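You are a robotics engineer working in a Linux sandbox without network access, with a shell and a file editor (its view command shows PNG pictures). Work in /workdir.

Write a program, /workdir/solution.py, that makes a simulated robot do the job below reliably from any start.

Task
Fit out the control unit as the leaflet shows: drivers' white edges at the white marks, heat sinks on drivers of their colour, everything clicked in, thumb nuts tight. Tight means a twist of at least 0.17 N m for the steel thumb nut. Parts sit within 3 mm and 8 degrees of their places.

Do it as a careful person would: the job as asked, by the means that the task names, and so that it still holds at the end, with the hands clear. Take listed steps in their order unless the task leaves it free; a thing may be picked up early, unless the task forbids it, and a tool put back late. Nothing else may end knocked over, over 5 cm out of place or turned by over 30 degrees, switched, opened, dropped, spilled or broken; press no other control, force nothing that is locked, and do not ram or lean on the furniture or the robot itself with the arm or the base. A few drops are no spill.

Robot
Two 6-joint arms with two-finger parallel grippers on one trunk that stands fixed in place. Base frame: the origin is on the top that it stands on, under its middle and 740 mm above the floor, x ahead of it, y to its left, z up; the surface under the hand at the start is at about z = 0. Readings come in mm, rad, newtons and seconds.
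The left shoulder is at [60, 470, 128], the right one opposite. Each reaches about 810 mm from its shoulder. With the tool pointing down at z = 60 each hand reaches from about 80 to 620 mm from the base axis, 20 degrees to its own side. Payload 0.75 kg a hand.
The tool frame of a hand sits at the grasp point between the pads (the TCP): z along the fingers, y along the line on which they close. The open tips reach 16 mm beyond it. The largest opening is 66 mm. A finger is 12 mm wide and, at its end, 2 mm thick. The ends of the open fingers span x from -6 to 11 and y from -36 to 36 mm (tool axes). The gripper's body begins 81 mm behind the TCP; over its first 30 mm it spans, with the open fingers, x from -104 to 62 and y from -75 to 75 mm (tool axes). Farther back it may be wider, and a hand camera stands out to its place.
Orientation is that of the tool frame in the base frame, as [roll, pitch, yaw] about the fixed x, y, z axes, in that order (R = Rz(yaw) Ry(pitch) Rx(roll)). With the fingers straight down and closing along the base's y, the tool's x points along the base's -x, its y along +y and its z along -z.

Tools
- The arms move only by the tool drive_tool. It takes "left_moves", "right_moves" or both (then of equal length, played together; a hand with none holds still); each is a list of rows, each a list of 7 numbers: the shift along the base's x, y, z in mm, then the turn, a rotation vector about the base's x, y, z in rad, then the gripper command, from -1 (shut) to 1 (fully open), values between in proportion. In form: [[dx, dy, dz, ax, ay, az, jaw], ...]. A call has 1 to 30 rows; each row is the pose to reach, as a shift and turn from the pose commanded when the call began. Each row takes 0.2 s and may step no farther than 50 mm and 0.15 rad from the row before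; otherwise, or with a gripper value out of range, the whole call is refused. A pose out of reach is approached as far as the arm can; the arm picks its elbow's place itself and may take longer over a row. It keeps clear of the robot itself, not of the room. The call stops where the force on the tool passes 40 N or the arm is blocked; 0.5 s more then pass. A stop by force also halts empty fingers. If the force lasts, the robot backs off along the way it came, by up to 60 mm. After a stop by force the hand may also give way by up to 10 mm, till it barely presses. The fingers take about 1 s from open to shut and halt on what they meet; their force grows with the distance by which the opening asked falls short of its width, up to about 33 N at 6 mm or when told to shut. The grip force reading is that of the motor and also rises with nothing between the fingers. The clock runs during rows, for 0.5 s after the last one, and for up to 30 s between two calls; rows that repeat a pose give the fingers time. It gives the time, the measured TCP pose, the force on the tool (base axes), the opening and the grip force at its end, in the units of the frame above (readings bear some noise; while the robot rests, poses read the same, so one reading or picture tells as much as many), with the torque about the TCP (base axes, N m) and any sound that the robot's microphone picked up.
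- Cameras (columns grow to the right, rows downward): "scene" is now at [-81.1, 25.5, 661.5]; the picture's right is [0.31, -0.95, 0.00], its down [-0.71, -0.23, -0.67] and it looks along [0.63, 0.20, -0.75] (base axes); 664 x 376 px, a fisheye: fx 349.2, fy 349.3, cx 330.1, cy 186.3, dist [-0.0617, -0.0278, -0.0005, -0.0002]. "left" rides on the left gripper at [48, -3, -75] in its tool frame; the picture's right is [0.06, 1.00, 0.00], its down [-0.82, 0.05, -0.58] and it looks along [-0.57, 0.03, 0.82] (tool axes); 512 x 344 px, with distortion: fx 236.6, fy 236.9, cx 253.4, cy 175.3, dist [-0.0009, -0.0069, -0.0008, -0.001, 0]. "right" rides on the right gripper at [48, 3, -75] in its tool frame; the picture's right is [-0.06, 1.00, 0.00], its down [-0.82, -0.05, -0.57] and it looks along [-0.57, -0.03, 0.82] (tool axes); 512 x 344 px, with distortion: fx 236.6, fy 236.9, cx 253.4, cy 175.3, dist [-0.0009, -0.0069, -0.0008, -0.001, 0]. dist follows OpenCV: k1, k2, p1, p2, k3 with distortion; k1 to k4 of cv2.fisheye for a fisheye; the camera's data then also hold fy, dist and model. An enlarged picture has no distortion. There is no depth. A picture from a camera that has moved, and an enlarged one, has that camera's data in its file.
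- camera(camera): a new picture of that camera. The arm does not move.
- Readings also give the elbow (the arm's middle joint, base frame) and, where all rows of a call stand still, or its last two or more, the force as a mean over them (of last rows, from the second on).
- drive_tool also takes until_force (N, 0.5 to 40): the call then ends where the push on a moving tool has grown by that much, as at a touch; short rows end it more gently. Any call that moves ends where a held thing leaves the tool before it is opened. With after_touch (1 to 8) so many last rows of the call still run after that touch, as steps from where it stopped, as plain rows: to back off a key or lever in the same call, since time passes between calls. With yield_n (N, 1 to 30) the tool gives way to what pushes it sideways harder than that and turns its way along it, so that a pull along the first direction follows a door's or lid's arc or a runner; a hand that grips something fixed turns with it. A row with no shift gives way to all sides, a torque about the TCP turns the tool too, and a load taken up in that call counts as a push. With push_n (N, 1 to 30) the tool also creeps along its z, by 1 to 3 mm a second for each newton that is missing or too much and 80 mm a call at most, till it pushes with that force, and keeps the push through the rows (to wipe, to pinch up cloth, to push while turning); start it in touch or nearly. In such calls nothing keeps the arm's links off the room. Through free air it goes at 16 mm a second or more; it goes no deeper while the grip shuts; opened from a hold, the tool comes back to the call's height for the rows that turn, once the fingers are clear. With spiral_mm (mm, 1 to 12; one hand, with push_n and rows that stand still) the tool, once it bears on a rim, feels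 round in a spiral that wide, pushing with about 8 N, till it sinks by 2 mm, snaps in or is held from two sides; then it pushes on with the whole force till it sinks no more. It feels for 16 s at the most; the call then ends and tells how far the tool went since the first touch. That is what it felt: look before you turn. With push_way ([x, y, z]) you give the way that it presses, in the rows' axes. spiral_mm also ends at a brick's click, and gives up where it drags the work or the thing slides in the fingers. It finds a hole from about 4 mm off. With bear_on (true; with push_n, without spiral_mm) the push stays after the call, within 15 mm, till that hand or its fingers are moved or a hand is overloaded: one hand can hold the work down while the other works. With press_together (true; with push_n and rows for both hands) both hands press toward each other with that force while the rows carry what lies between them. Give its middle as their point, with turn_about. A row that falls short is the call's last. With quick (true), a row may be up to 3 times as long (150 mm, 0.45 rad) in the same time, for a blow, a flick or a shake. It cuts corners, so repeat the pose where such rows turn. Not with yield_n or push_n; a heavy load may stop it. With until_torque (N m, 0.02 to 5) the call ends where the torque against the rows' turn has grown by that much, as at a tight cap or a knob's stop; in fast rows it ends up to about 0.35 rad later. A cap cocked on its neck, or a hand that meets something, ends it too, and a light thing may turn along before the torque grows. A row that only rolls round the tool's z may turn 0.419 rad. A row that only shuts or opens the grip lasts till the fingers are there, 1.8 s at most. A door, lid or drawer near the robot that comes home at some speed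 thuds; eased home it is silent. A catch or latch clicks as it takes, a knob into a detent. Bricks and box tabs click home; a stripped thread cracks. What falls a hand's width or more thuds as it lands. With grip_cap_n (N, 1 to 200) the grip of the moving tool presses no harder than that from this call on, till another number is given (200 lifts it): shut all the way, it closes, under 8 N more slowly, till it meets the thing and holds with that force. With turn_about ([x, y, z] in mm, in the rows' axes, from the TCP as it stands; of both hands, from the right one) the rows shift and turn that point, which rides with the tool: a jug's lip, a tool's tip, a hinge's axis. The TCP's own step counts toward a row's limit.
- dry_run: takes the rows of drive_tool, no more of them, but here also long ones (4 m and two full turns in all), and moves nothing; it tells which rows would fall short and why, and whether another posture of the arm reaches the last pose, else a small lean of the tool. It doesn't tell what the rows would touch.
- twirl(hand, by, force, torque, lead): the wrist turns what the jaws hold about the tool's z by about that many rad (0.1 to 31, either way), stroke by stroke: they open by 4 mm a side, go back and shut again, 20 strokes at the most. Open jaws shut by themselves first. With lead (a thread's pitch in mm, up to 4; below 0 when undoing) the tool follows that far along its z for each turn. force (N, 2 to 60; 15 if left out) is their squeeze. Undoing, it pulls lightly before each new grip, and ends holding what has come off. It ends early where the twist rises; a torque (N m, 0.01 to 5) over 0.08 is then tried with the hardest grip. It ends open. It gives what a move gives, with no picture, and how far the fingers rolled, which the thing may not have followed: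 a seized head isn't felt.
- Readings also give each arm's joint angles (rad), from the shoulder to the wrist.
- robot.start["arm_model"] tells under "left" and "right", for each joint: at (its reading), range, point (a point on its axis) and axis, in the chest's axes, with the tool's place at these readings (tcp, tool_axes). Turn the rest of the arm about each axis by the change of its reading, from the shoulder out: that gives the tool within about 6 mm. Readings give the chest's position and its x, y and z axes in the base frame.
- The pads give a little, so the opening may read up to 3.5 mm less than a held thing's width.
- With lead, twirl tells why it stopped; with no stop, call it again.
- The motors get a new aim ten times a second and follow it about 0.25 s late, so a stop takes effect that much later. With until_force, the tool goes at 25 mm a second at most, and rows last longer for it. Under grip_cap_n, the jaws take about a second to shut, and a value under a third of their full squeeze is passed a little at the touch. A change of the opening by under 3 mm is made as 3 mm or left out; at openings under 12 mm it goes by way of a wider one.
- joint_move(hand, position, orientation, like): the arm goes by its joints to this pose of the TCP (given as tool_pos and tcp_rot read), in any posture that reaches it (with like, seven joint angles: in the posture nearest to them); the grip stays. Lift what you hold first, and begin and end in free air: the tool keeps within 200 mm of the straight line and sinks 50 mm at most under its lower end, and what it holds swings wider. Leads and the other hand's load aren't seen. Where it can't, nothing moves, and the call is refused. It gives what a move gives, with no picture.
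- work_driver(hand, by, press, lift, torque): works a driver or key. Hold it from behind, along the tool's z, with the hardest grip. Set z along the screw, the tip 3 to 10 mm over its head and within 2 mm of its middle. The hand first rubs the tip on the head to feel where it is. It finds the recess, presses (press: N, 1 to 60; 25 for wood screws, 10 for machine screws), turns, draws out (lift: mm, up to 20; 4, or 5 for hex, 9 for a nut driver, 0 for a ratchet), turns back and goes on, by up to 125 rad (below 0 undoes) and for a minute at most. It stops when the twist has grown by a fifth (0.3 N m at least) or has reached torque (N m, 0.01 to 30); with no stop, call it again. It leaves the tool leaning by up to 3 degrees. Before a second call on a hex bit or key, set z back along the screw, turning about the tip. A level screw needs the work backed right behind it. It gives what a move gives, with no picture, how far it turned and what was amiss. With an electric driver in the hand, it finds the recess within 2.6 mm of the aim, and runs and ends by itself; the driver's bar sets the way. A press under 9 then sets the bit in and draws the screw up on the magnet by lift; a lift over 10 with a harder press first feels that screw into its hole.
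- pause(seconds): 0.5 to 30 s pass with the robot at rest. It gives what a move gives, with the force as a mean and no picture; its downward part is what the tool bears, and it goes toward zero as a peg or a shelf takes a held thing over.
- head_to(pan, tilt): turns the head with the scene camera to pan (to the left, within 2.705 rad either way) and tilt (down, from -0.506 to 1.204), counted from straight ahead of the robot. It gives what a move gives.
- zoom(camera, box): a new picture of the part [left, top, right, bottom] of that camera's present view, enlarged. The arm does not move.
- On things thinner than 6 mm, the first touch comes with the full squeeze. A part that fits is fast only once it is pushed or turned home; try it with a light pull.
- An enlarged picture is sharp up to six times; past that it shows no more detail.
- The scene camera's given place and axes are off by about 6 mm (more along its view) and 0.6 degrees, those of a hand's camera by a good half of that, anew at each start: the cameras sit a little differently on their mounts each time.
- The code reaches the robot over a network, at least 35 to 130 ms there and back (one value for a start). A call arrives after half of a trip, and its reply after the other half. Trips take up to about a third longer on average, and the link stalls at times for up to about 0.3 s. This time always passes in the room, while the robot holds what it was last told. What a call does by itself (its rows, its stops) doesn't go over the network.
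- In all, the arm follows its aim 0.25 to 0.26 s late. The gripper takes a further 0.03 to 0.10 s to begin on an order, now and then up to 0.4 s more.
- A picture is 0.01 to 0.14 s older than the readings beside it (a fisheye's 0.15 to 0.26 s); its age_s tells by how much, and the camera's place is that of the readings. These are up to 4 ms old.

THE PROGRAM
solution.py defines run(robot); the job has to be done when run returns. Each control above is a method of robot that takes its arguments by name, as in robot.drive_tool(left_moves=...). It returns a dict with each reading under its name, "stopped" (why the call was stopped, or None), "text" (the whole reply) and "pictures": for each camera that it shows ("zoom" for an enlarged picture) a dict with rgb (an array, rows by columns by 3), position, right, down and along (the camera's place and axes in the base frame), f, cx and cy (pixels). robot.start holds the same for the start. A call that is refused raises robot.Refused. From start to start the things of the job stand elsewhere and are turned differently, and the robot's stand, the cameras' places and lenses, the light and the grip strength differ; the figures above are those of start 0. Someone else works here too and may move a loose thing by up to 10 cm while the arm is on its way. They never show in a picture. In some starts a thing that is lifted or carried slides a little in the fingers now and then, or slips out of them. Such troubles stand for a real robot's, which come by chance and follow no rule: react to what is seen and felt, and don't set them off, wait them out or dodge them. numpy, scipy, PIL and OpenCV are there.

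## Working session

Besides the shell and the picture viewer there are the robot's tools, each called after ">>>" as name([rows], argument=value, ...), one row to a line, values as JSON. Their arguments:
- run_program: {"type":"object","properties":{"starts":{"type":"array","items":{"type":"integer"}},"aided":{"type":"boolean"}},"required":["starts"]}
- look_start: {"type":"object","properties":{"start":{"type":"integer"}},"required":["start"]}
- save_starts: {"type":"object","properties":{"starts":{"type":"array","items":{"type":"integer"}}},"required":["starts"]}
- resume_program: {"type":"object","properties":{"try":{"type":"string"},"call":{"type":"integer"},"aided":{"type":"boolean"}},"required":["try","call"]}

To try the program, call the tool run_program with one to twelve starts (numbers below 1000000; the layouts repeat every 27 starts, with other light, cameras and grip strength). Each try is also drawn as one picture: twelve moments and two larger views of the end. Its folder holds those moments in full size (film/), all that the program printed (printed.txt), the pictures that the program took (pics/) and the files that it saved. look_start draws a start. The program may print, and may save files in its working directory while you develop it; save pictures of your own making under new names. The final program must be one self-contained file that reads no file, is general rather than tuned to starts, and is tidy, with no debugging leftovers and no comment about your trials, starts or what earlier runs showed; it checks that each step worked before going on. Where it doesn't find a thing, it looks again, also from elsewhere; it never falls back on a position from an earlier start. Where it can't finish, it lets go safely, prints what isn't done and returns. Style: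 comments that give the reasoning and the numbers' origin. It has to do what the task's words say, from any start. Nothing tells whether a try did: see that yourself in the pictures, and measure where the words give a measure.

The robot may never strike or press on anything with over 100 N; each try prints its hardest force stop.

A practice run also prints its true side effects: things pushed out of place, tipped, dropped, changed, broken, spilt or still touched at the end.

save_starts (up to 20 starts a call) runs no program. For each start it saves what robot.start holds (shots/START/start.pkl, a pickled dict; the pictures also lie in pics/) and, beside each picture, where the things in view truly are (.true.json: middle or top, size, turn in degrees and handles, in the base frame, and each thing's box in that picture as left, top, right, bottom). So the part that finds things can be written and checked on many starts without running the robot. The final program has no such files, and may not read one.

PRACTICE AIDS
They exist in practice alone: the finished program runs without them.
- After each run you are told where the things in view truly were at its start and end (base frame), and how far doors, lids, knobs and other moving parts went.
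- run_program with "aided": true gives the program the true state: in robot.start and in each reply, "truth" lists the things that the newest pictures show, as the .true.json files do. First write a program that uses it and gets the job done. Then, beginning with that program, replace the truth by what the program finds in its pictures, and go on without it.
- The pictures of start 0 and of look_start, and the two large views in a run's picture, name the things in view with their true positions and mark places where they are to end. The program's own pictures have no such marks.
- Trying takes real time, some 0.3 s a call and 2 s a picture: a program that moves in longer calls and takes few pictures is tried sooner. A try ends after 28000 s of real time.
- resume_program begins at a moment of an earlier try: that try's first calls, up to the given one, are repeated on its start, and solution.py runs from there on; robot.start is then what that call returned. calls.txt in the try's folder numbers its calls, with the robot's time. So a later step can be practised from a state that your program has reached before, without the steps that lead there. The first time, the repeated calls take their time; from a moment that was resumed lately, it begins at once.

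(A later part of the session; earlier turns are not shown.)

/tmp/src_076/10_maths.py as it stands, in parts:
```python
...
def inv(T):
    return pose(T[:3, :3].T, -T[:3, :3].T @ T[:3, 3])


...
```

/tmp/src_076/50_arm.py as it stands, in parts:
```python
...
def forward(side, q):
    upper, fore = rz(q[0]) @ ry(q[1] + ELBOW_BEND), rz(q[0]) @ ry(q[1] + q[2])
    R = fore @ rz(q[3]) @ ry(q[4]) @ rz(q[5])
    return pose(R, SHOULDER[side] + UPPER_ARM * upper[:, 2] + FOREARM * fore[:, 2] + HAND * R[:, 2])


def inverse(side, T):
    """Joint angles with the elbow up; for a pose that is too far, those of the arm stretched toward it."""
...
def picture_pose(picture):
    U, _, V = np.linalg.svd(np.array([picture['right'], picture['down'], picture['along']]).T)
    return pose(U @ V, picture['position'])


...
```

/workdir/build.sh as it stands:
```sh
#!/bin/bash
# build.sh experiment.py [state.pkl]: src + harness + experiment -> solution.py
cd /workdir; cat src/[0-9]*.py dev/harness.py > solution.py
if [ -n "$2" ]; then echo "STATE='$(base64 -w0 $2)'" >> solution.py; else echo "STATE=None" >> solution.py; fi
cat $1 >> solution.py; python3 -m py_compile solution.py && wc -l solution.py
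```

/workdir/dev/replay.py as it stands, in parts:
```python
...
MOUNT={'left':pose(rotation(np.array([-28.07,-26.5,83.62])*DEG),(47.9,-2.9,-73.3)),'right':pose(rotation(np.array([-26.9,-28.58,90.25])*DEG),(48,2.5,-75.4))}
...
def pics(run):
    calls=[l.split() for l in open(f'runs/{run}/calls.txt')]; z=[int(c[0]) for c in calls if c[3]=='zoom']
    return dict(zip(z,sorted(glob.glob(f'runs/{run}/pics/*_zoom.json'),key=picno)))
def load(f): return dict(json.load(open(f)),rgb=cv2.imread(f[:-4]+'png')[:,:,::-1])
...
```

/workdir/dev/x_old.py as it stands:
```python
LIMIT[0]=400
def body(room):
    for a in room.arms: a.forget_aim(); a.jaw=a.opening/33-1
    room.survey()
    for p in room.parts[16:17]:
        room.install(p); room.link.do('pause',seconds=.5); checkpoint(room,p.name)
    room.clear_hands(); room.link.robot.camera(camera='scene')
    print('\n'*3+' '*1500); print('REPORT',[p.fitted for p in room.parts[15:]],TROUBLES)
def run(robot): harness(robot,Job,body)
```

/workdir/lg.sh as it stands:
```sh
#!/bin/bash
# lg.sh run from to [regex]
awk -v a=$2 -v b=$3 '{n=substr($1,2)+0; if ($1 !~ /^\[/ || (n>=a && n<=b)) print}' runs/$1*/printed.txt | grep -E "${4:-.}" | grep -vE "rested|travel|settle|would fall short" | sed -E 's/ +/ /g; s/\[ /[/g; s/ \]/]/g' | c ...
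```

View /workdir/runs/076_start1002/film.png

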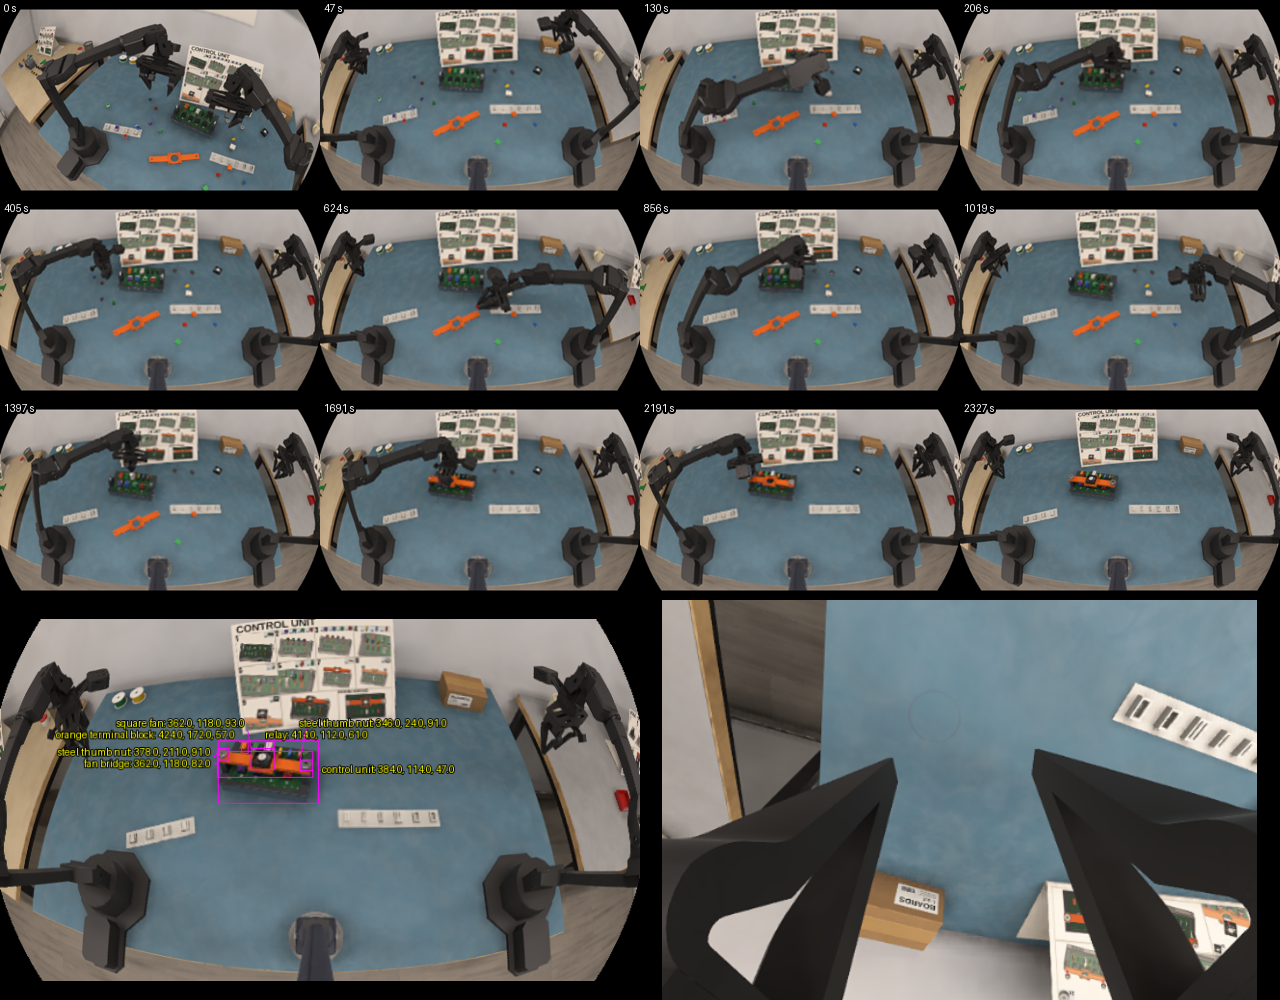

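```bash
cd /workdir && python3 - <<'E'
import cv2,glob,numpy as np
ims=[]
for s in range(1000,1010):
    r=f'runs/076_start{s}'
    f=sorted(glob.glob(r+'/pics/*_zoom.png'),key=lambda f:int(f.split('/')[-1].split('_')[0]))[-1]
    a=cv2.resize(cv2.imread(f),(380,238)); b=cv2.imread(sorted(glob.glob(r+'/film/*'))[-1])[60:300,130:510]
    cv2.putText(b,str(s),(4,18),0,.6,(0,255,255),2); ims.append(np.hstack([b[:238],a]))
cv2.imwrite('ends.png',np.vstack([np.hstack(ims[i:i+2]) for i in range(0,10,2)]))
E
awk '$2>690 && $2<960 && $4=="zoom"{printf "%s@%s ",$1,$2}' runs/076_start1002/calls.txt; echo; A=$(awk '$2>690{print $1; exit}' runs/076_start1002/calls.txt); B=$(awk '$2>940{print $1; exit}' runs/076_start1002/calls.txt); python3 dev/pm.py 076_start1002 $A $B 6 250
```

```text
601@694.8 609@710.8 618@723.4 634@754.0 647@773.3 662@794.9 670@808.7 673@812.9 675@815.7 683@830.3 688@840.5 719@889.1 731@915.1 732@915.2 733@915.3 734@915.4 735@915.4 736@915.5 737@915.6 738@915.7 745@938.8 749@946.6 755@956.9 
18
```

View /workdir/ends.png

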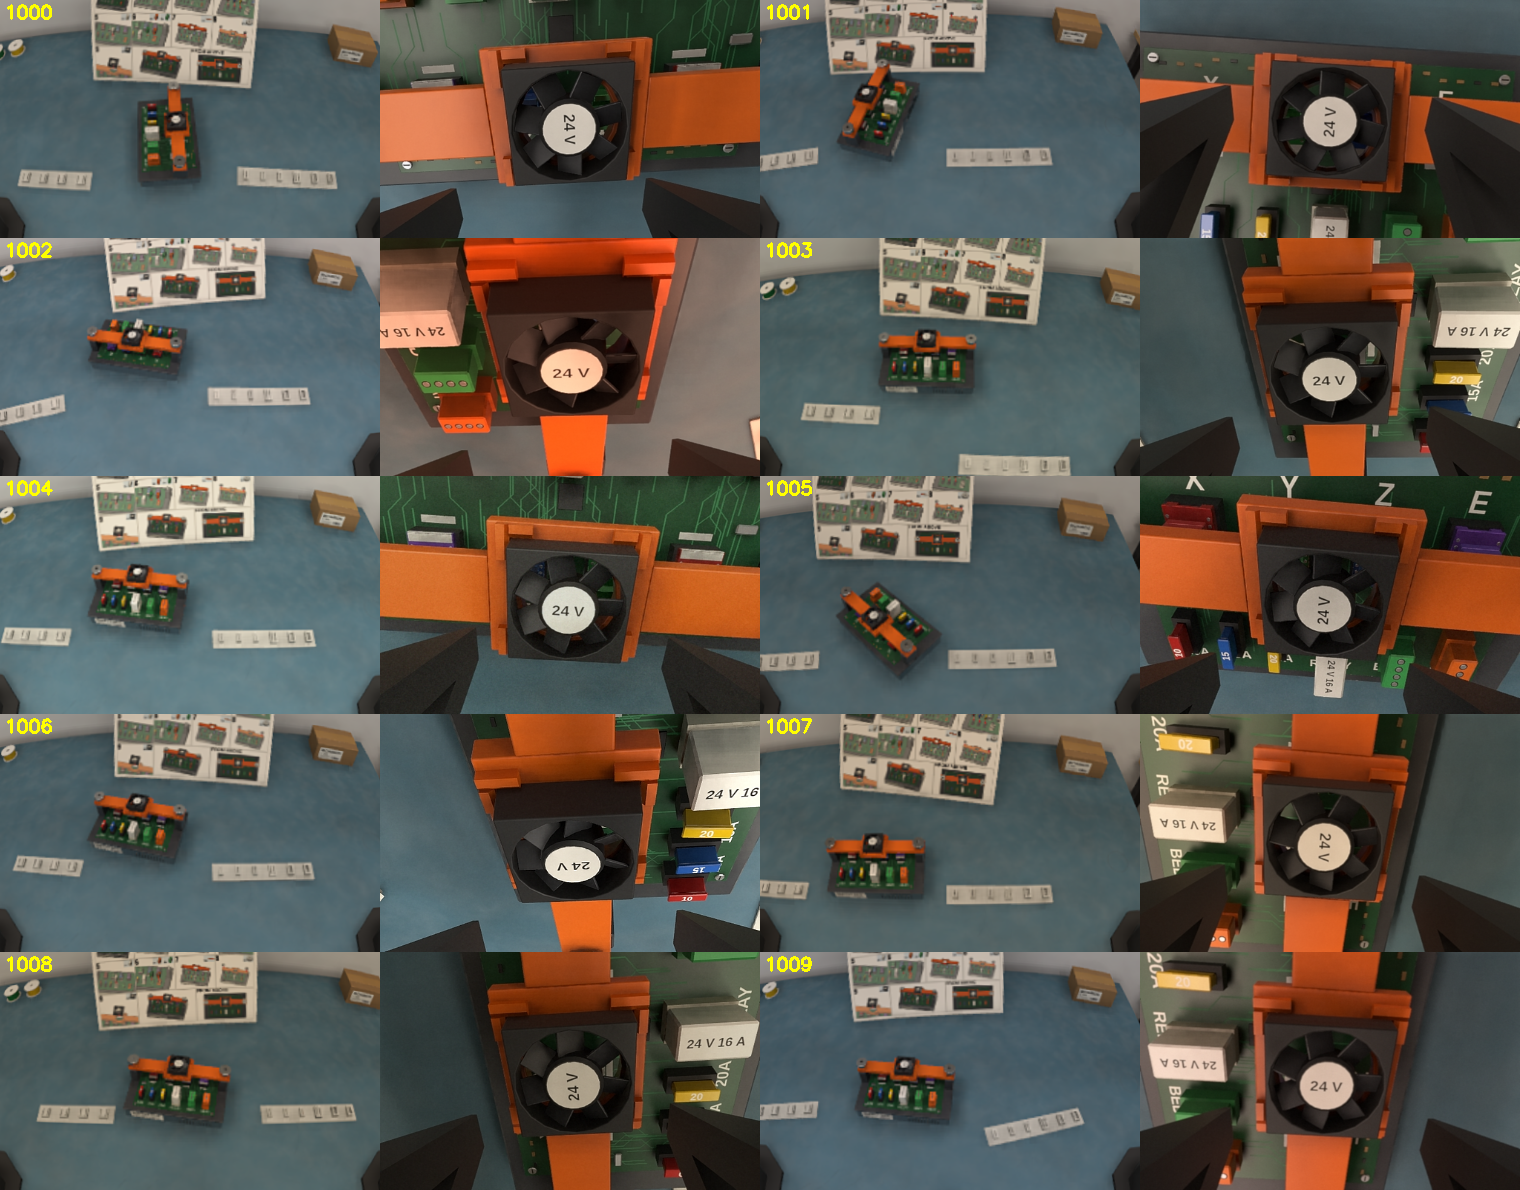

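View /workdir/m.png

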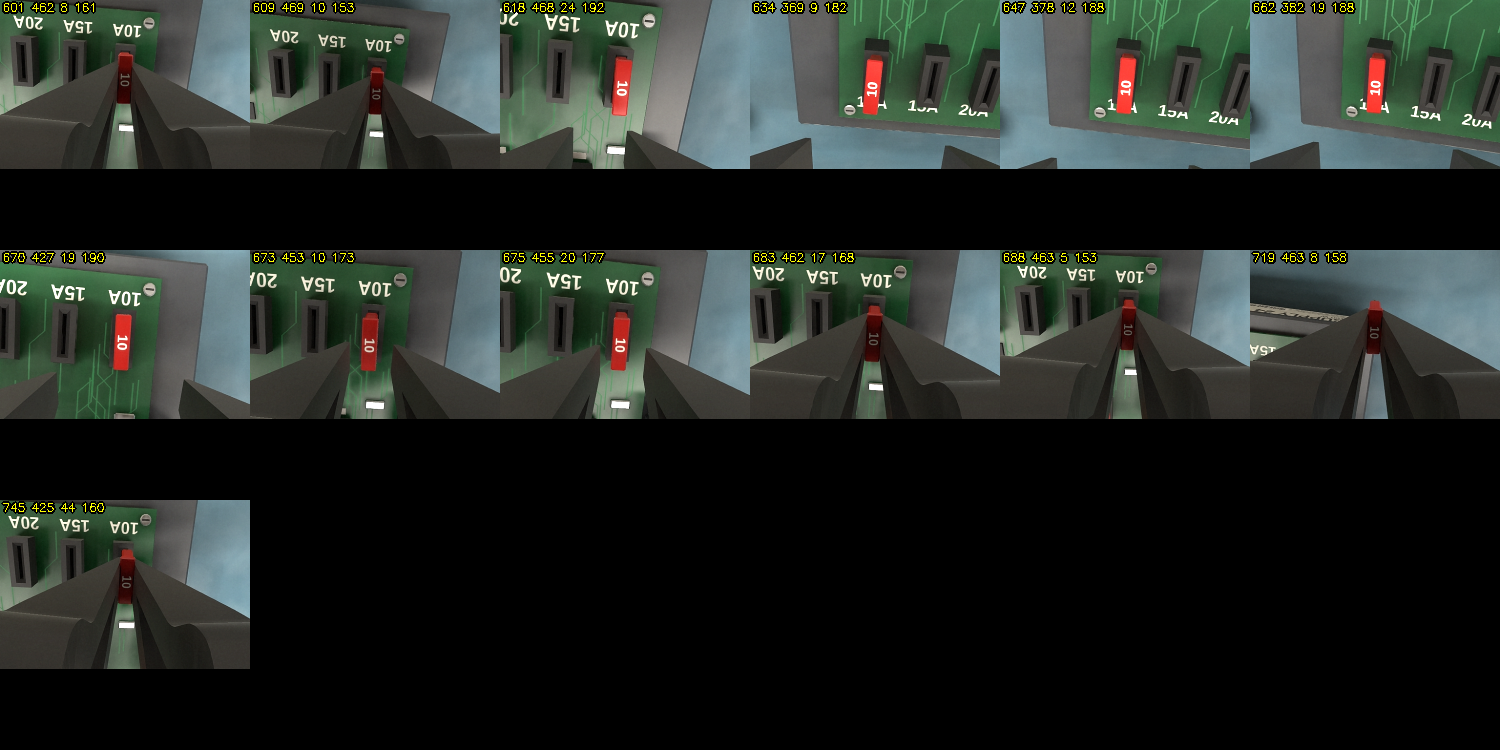

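```bash
cd /workdir && awk '$1>=673 && $1<=722{printf "%s:%s(%.1f) ",$1,substr($4,1,1),$2-p} {p=$2}' runs/076_start1002/calls.txt; echo; for s in 1001 1004 1006 1009 1002; do echo $s $(awk '$4=="head_to"{printf "%s@%s ",$1,$2}' runs/076_start$s/calls.txt); done; python3 - <<'E'
exec(open('dev/replay.py').read())
P=pics('076_start1002')
for k in (601,609,683,688,719,745):
    q=inverse('left',picture_pose(load(P[k]))@inv(MOUNT['left'])); print(k,q,forward('left',q)[:3,3],forward('left',q)[:3,2])
E
```

```text
673:z(0.0) 674:d(2.7) 675:z(0.1) 676:d(2.7) 677:d(2.3) 678:d(1.6) 679:d(1.6) 680:d(2.3) 681:d(1.4) 682:d(2.6) 683:z(0.1) 684:d(2.4) 685:d(2.6) 686:d(2.6) 687:d(2.6) 688:z(0.0) 689:d(2.2) 690:d(1.0) 691:d(1.0) 692:d(2.1) 693:d(1.9) 694:d(0.6) 695:d(1.0) 696:d(0.9) 697:d(2.4) 698:d(2.8) 699:d(1.0) 700:d(0.9) 701:d(2.4) 702:d(2.5) 703:d(1.0) 704:d(0.9) 705:d(2.6) 706:d(1.0) 707:d(1.0) 708:d(2.5) 709:d(1.6) 710:d(1.0) 711:d(1.1) 712:d(2.6) 713:d(1.5) 714:d(1.0) 715:d(1.0) 716:d(2.3) 717:d(2.2) 718:d(2.6) 719:z(0.0) 720:d(2.7) 721:d(0.9) 722:d(2.2) 
1001 17@24.8 108@192.6 1222@2011.7
1004 17@23.1 1087@1656.9 1233@1893.9
1006 17@21.3 464@636.2 1555@1900.6
1009 17@23.4 1147@1815.0
1002 17@24.2 729@915.0 1014@1448.3
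601 [-0.967  0.861  0.738  0.245  1.399  2.167] [436.826   6.941  77.238] [ 0.278  0.017 -0.96 ]
609 [-0.941  0.902  0.665  0.161  1.46   2.196] [435.987   7.435  71.926] [ 0.196  0.002 -0.981]
683 [-0.945  0.776  0.87   0.188  1.301  2.201] [435.025  12.089  84.506] [ 0.26  -0.052 -0.964]
688 [-0.964  0.877  0.729  0.225  1.402  2.201] [435.443   5.942  69.638] [ 0.257  0.016 -0.966]
719 [-0.958  0.841  0.782  0.212  1.354  2.191] [436.176   5.898  74.599] [ 0.263 -0.017 -0.965]
745 [-0.971  0.587  1.24   0.218  1.133  2.222] [398.847  43.34   76.01 ] [ 0.267 -0.043 -0.963]
```

View /workdir/runs/076_start1002/film/06_856s.png

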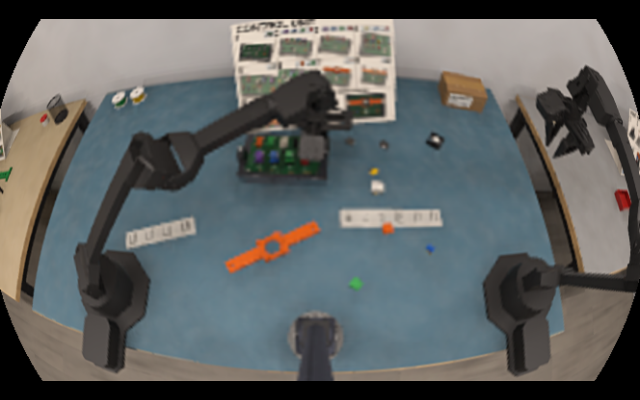

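```bash
cd /workdir && python3 dev/pm.py 076_start1001 1175 1222 7 215 && cp m.png a1.png; python3 dev/pm.py 076_start1004 1040 1087 7 215 && cp m.png a2.png; python3 dev/pm.py 076_start1006 1505 1555 7 215 && cp m.png a3.png; python3 dev/pm.py 076_start1009 1095 1147 7 215 && cp m.png a4.png; python3 - <<'E'
import cv2,numpy as np
ims=[]
for k in range(1,5):
    im=cv2.imread(f'a{k}.png'); ims+= [im[r:r+150] for r in range(0,im.shape[0],215)]+[np.full((6,im.shape[1],3),255,'u1')]
cv2.imwrite('m.png',np.vstack(ims))
E
for x in "1001 1185 1222" "1004 1050 1087" "1006 1515 1555" "1009 1105 1147"; do set -- $x; awk -v a=$2 -v b=$3 '$1>=a && $1<=b{printf "%s:%s(%.1f) ",$1,substr($4,1,1),$2-p} {p=$2}' runs/076_start$1/calls.txt; echo; echo; done; rm a?.png
```

```text
7
7
7
7
1185:d(1.0) 1186:d(2.0) 1187:d(1.4) 1188:d(1.6) 1189:d(1.2) 1190:d(1.4) 1191:d(1.1) 1192:d(4.2) 1193:d(1.2) 1194:d(1.4) 1195:d(1.6) 1196:d(1.2) 1197:d(1.2) 1198:d(4.2) 1199:d(1.0) 1200:d(2.1) 1201:d(1.0) 1202:d(4.2) 1203:d(1.4) 1204:d(1.2) 1205:d(3.1) 1206:d(1.2) 1207:d(0.9) 1208:d(0.8) 1209:d(0.8) 1210:d(0.8) 1211:d(0.8) 1212:d(1.0) 1213:d(2.1) 1214:d(2.2) 1215:z(0.1) 1216:d(2.7) 1217:d(2.2) 1218:d(1.0) 1219:d(4.5) 1220:d(3.4) 1221:d(2.3) 1222:h(1.1) 

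1050:d(1.4) 1051:d(1.5) 1052:d(1.6) 1053:d(1.7) 1054:d(1.0) 1055:d(4.2) 1056:d(1.3) 1057:d(1.4) 1058:d(1.5) 1059:d(1.2) 1060:d(1.1) 1061:d(4.2) 1062:d(0.9) 1063:d(1.4) 1064:d(1.3) 1065:d(1.4) 1066:d(1.6) 1067:d(1.5) 1068:d(1.0) 1069:d(4.2) 1070:d(1.4) 1071:d(1.5) 1072:d(1.6) 1073:d(1.3) 1074:d(1.4) 1075:d(1.5) 1076:d(1.4) 1077:d(0.9) 1078:d(1.6) 1079:d(2.1) 1080:z(0.1) 1081:d(2.1) 1082:d(2.2) 1083:d(0.9) 1084:d(3.8) 1085:d(3.4) 1086:d(4.1) 1087:h(1.1) 

1515:d(1.4) 1516:d(1.6) 1517:d(1.8) 1518:d(1.8) 1519:d(1.2) 1520:d(1.4) 1521:d(0.9) 1522:d(4.2) 1523:d(1.4) 1524:d(1.6) 1525:d(1.6) 1526:d(1.8) 1527:d(1.2) 1528:d(1.2) 1529:d(4.3) 1530:d(1.0) 1531:d(2.2) 1532:d(1.4) 1533:d(1.6) 1534:d(1.8) 1535:d(1.8) 1536:d(1.8) 1537:d(1.1) 1538:d(4.2) 1539:d(1.4) 1540:d(1.6) 1541:d(1.6) 1542:d(1.7) 1543:d(1.8) 1544:d(1.6) 1545:d(1.0) 1546:d(2.5) 1547:d(2.2) 1548:z(0.0) 1549:d(2.5) 1550:d(2.2) 1551:d(1.0) 1552:d(3.9) 1553:d(3.5) 1554:d(2.2) 1555:h(1.0) 

1105:d(2.4) 1106:d(2.3) 1107:z(0.1) 1108:d(2.5) 1109:d(2.4) 1110:d(2.5) 1111:z(0.1) 1112:d(2.6) 1113:d(2.4) 1114:z(0.0) 1115:d(2.6) 1116:d(2.3) 1117:d(2.4) 1118:d(2.3) 1119:d(1.4) 1120:d(1.2) 1121:d(1.3) 1122:d(2.4) 1123:d(2.3) 1124:d(2.4) 1125:d(1.7) 1126:z(0.1) 1127:d(1.2) 1128:d(1.2) 1129:d(2.2) 1130:d(1.0) 1131:d(1.2) 1132:d(0.9) 1133:d(4.2) 1134:d(1.3) 1135:d(1.4) 1136:d(1.0) 1137:d(2.0) 1138:d(2.2) 1139:z(0.0) 1140:d(2.9) 1141:d(2.3) 1142:d(1.0) 1143:d(4.6) 1144:d(1.0) 1145:d(3.3) 1146:d(2.2) 1147:h(1.0) 
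```

View /workdir/m.png

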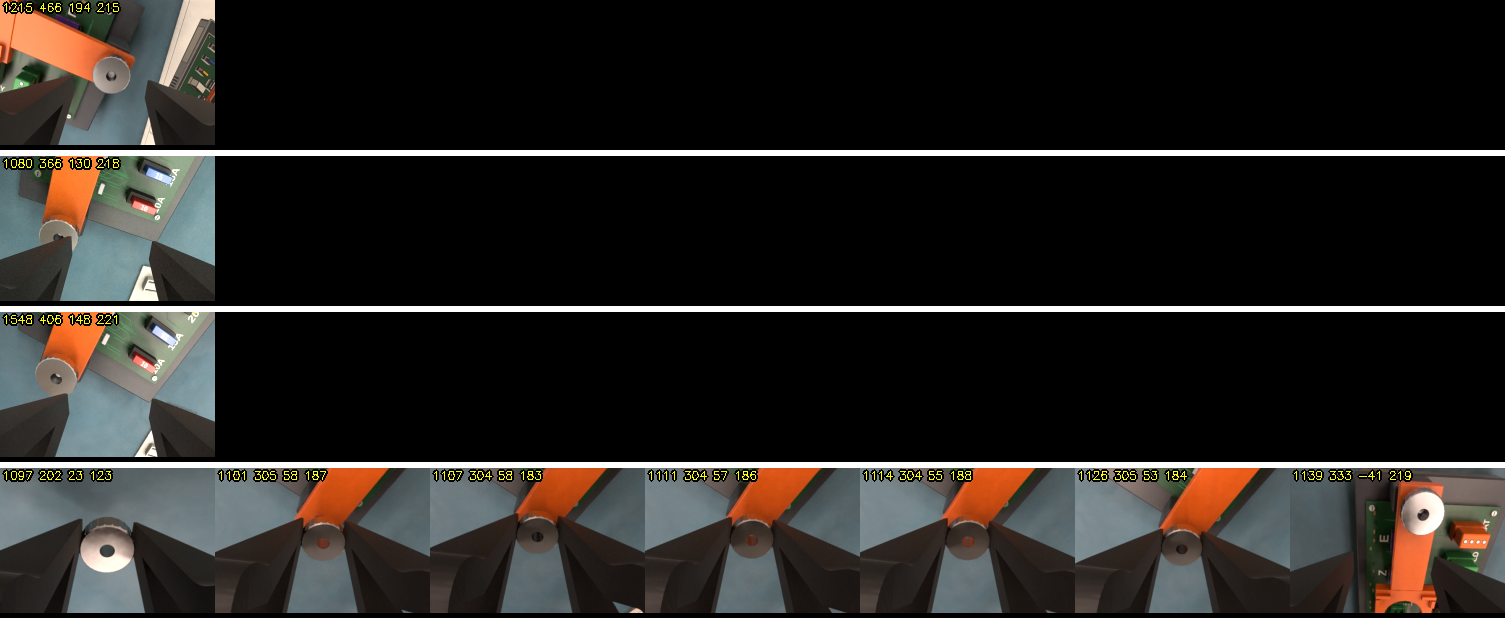

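```bash
cd /workdir && diff -r src /tmp/src_076 && ./build.sh dev/x_old.py /tmp/st_072_start108.pkl
```

```text
2695 solution.py
```

>>> resume_program(try="072_start108", call=1265, aided=false)

```text
start 108: the program ran to its end; ended at 2531 s after 159 calls; force stops 0; side effects: none; picture: runs/077_start108/film.png
truly, at the start (base frame, mm): control unit middle [387.0, 133.0, 47.0], turned -180.0 degrees; fan bridge middle [524.0, 370.0, 7.0], turned 135.0 degrees; red motor driver middle [123.0, 327.0, 7.0], turned -14.0 degrees; green motor driver middle [332.0, 444.0, 7.0], turned -4.0 degrees; blue motor driver middle [253.0, 218.0, 7.0], turned -4.0 degrees; purple motor driver middle [197.0, 268.0, 12.0], turned -91.0 degrees; red heat sink middle [286.0, 350.0, 7.0], turned -97.0 degrees; green heat sink middle [329.0, 250.0, 7.0], turned -21.0 degrees; blue heat sink middle [406.0, 548.0, 7.0], turned 127.0 degrees; purple heat sink middle [400.0, 316.0, 7.0], turned 18.0 degrees; red blade fuse middle [366.0, 3.0, 3.0], turned 27.0 degrees; blue blade fuse middle [228.0, 109.0, 3.0], turned -115.0 degrees; yellow blade fuse middle [193.0, -185.0, 3.0], turned 131.0 degrees; relay middle [432.0, -81.0, 7.0], turned 127.0 degrees; green terminal block middle [301.0, 10.0, 6.0], turned -36.0 degrees; orange terminal block middle [204.0, 37.0, 6.0], turned -145.0 degrees
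truly, at the end (base frame, mm): control unit middle [399.0, 143.0, 47.0], turned 175.0 degrees; fan bridge middle [397.0, 120.0, 82.0], turned -5.0 degrees; green motor driver middle [415.0, 119.0, 52.0], turned 175.0 degrees; blue motor driver middle [380.0, 122.0, 52.0], turned 175.0 degrees; purple motor driver middle [344.0, 125.0, 52.0], turned 176.0 degrees; red heat sink middle [451.0, 115.0, 65.0], turned -4.0 degrees; green heat sink middle [415.0, 118.0, 65.0], turned -4.0 degrees; blue heat sink middle [379.0, 121.0, 65.0], turned 175.0 degrees; purple heat sink middle [344.0, 124.0, 65.0], turned -5.0 degrees; red blade fuse middle [471.0, 167.0, 56.0], turned -5.0 degrees; blue blade fuse middle [448.0, 169.0, 56.0], turned -4.0 degrees; relay middle [398.0, 172.0, 61.0], turned -4.0 degrees; green terminal block middle [366.0, 175.0, 57.0], turned -3.0 degrees; orange terminal block middle [337.0, 178.0, 57.0], turned -4.0 degrees; steel thumb nut middle [492.0, 113.0, 91.0], turned -66.0 degrees; steel thumb nut middle [303.0, 128.0, 91.0], turned 158.0 degrees
ke 7.96 [ 0.84 -0.48] 2.21 22.7
[1373]   stroke 7.14 [ 0.16 -0.76] 2.2 22.7
[1380]   stroke 6.75 [ 0.46 -0.62] 2.2 22.7
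[1387]   stroke 6.51 [ 0.41 -0.68] 2.21 22.7
[1394]   stroke 5.08 [ 1.46 -0.32] 2.2 22.7
[1402]   stroke 9.11 [-0.25 -0.62] 2.2 22.7
[1409] STOPPED drive_tool stopped in row 12 (left hand): the torque grew by the amount asked; the commanded pose is now the measured one
[1414]   twists [0.24 0.35 0.41 0.36] 8.16
[1417]       rested [ 2.29  0.74 -6.15 -2.42  2.4  21.68] 1 [0. 0. 0. 0. 0. 0.]
[1418]   unit 0.61 614 [ 0.63 -0.08 -0.46 -0.08  0.    0.13] z -0.61
[1418]   nut height 0.57 [ 0.01  0.09  0.52 -0.   -0.    0.  ]
The steel nut is tight: the wrist reads 0.39 N m.
[1419] CHECKPOINT steel nut
[1421]       rested [-0.15 -1.97  1.86 -2.11 -5.91  6.04] 2 [ 0.  0.  0. -0.  0.  0.]
[1422]       rested [-3.38 -0.6   0.84  0.07 -0.18 -2.37] 1 [0. 0. 0. 0. 0. 0.]
[1422]   travel left 1 18 30



                                                                                                                                                                                                                                                                                                                                                                                                                                                                                                                                                                                                                                                                                                                                                                                                                                                                                                                                                                                                                                                                                                                                                                                                                                                                                                                                                                                                                                                                                                                                                            
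REPORT [True, np.True_, False] []
[1424] END real 360.03 cpu 42.54 sim 2530.8
```

```bash
cd /workdir && cp /tmp/final_076.py solution.py && cmp solution.py runs/076_start1000/solution.py && python3 -c "import solution" && echo "final restored"; R=$(ls runs | tail -1); echo $R; W=170 ./lg.sh $R 1265 1700 | grep -v "rested\|trim\|settle\|travel\|stroke" | head -70
```

```text
final restored
077_start108
[1280] survey black fan 0.84 0.44 [246.53 -365.22 9.66]
[1280] survey steel nut 0.46 0.09 [395.59 566.63 6.26]
[1284] see steel nut 2 0.26 -0.03 [398.02 563.64 6.5] moved [-2.68 -7.3 -1.5] tilt 0.0
[1284] see steel nut 24 0.49 0.33 [394.56 563.83 10.7] moved [-6.14 -7.11 2.7] tilt 0.01
[1284] see steel nut 90 0.62 0.36 [395.78 563.74 9.84] moved [-4.92 -7.19 1.84] tilt 6.73
[1284] PLAN steel nut 2 left 1 27.2 33.73 left 27.2 35.88
[1288] see steel nut 2 0.31 -0.11 [394.86 565.16 6.64] moved [-0.38 1.55 -4.93] tilt 0.01
[1288] see steel nut 24 0.59 0.31 [393.23 563.4 14.79] moved [-2.02 -0.21 3.22] tilt 0.05
[1293] see steel nut 1 0.51 0.36 [392.62 563.5 11.72] moved [0.44 0.24 0.14] tilt 3.72
[1293] see steel nut 2 0.28 -0.07 [395.23 565.43 6.8] moved [3.06 2.16 -4.77] tilt 0.01
[1293] see steel nut 24 0.43 0.37 [391.61 563.77 9.31] moved [-0.56 0.5 -2.26] tilt 0.03
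[1293] see steel nut 90 0.49 0.35 [392.58 563.5 10.77] moved [0.41 0.24 -0.8] tilt 5.38
[1300] at part [0.38 0.22 -0.06 0.4 -0.55 0.14] [10.7, 3.2, -3.3]
[1301] shut 22.7 32.7 [0.64 0.69 -0.29 0.18 -0.58 0.1]
[1302] ASIDE steel nut [170. -0. 0.04]
[1310] PLAN steel nut 3 left 1 0.0 0.01 left 0.0 0.03
[1315] see steel nut 2 0.75 0.58 [167.26 2.7 9.81] moved [-1.75 3.6 3.27] tilt 0.02
[1319] see steel nut 1 0.61 0.6 [167.27 2.85 9.67] moved [0.01 0.16 -0.14] tilt 0.01
[1326] at part [-0.01 0.88 3.01 -0.14 0.14 0.36] [0.3, -2.7, 1.9]
[1327] shut 22.7 33.2 [0.39 0.96 3.12 -0.15 0.19 0.25]
[1332] held nut 0.65 244 [0. 0.02 -1.5 -0. -0. 0.]
[1334] miss [-0.78 -2.4 0. 1.76 4.46 -0.34] 28.27
[1337] unit 0.55 577 [0.57 0.96 -0.29 -0.06 0.03 -0.16] z -0.29
[1337] held nut 0.65 240 [-0.01 0.02 -1.53 -0. -0. 0.]
[1337] miss [0.23 0.92 -0. 0.1 0. 0.36] 7.56
[1337] miss [0.23 0.92 -0. 0.1 0. 0.36] 7.56
[1341] unit 0.58 564 [0.2 0.34 0.23 -0. -0.02 -0.04] z -0.05
[1341] held nut 0.63 240 [-0.01 0.02 -1.46 -0. -0. 0.]
[1341] miss [-0.12 0.37 -0. -0.52 -0.28 0.26] 3.71
[1344] height [0.16 3.8 9.78 0.33 -0.53 -0.01] [-0.7, 1.9, 8.8]
[1345] height [0.27 3.64 9.88 0.33 -0.52 -0.01] [-4.5, 7.4, 8.2]
[1348] height [0.12 -0.12 7.01 -0.4 -0.27 0.11] [-1.9, 3.4, 3.1]
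[1348] height [0.12 -0.12 7.01 -0.4 -0.27 0.11] [-1.9, 3.4, 3.1]
[1349] unit 0.6 669 [-0.22 0.26 -0.1 0.03 0.04 0.03] z -0.15
[1349] on stud 0.16
[1409] STOPPED drive_tool stopped in row 12 (left hand): the torque grew by the amount asked; the commanded pose is now the measured one
[1414] twists [0.24 0.35 0.41 0.36] 8.16
[1418] unit 0.61 614 [0.63 -0.08 -0.46 -0.08 0. 0.13] z -0.61
[1418] nut height 0.57 [0.01 0.09 0.52 -0. -0. 0.]
The steel nut is tight: the wrist reads 0.39 N m.
[1419] CHECKPOINT steel nut
 
REPORT [True, np.True_, False] []
[1424] END real 360.03 cpu 42.54 sim 2530.8
```

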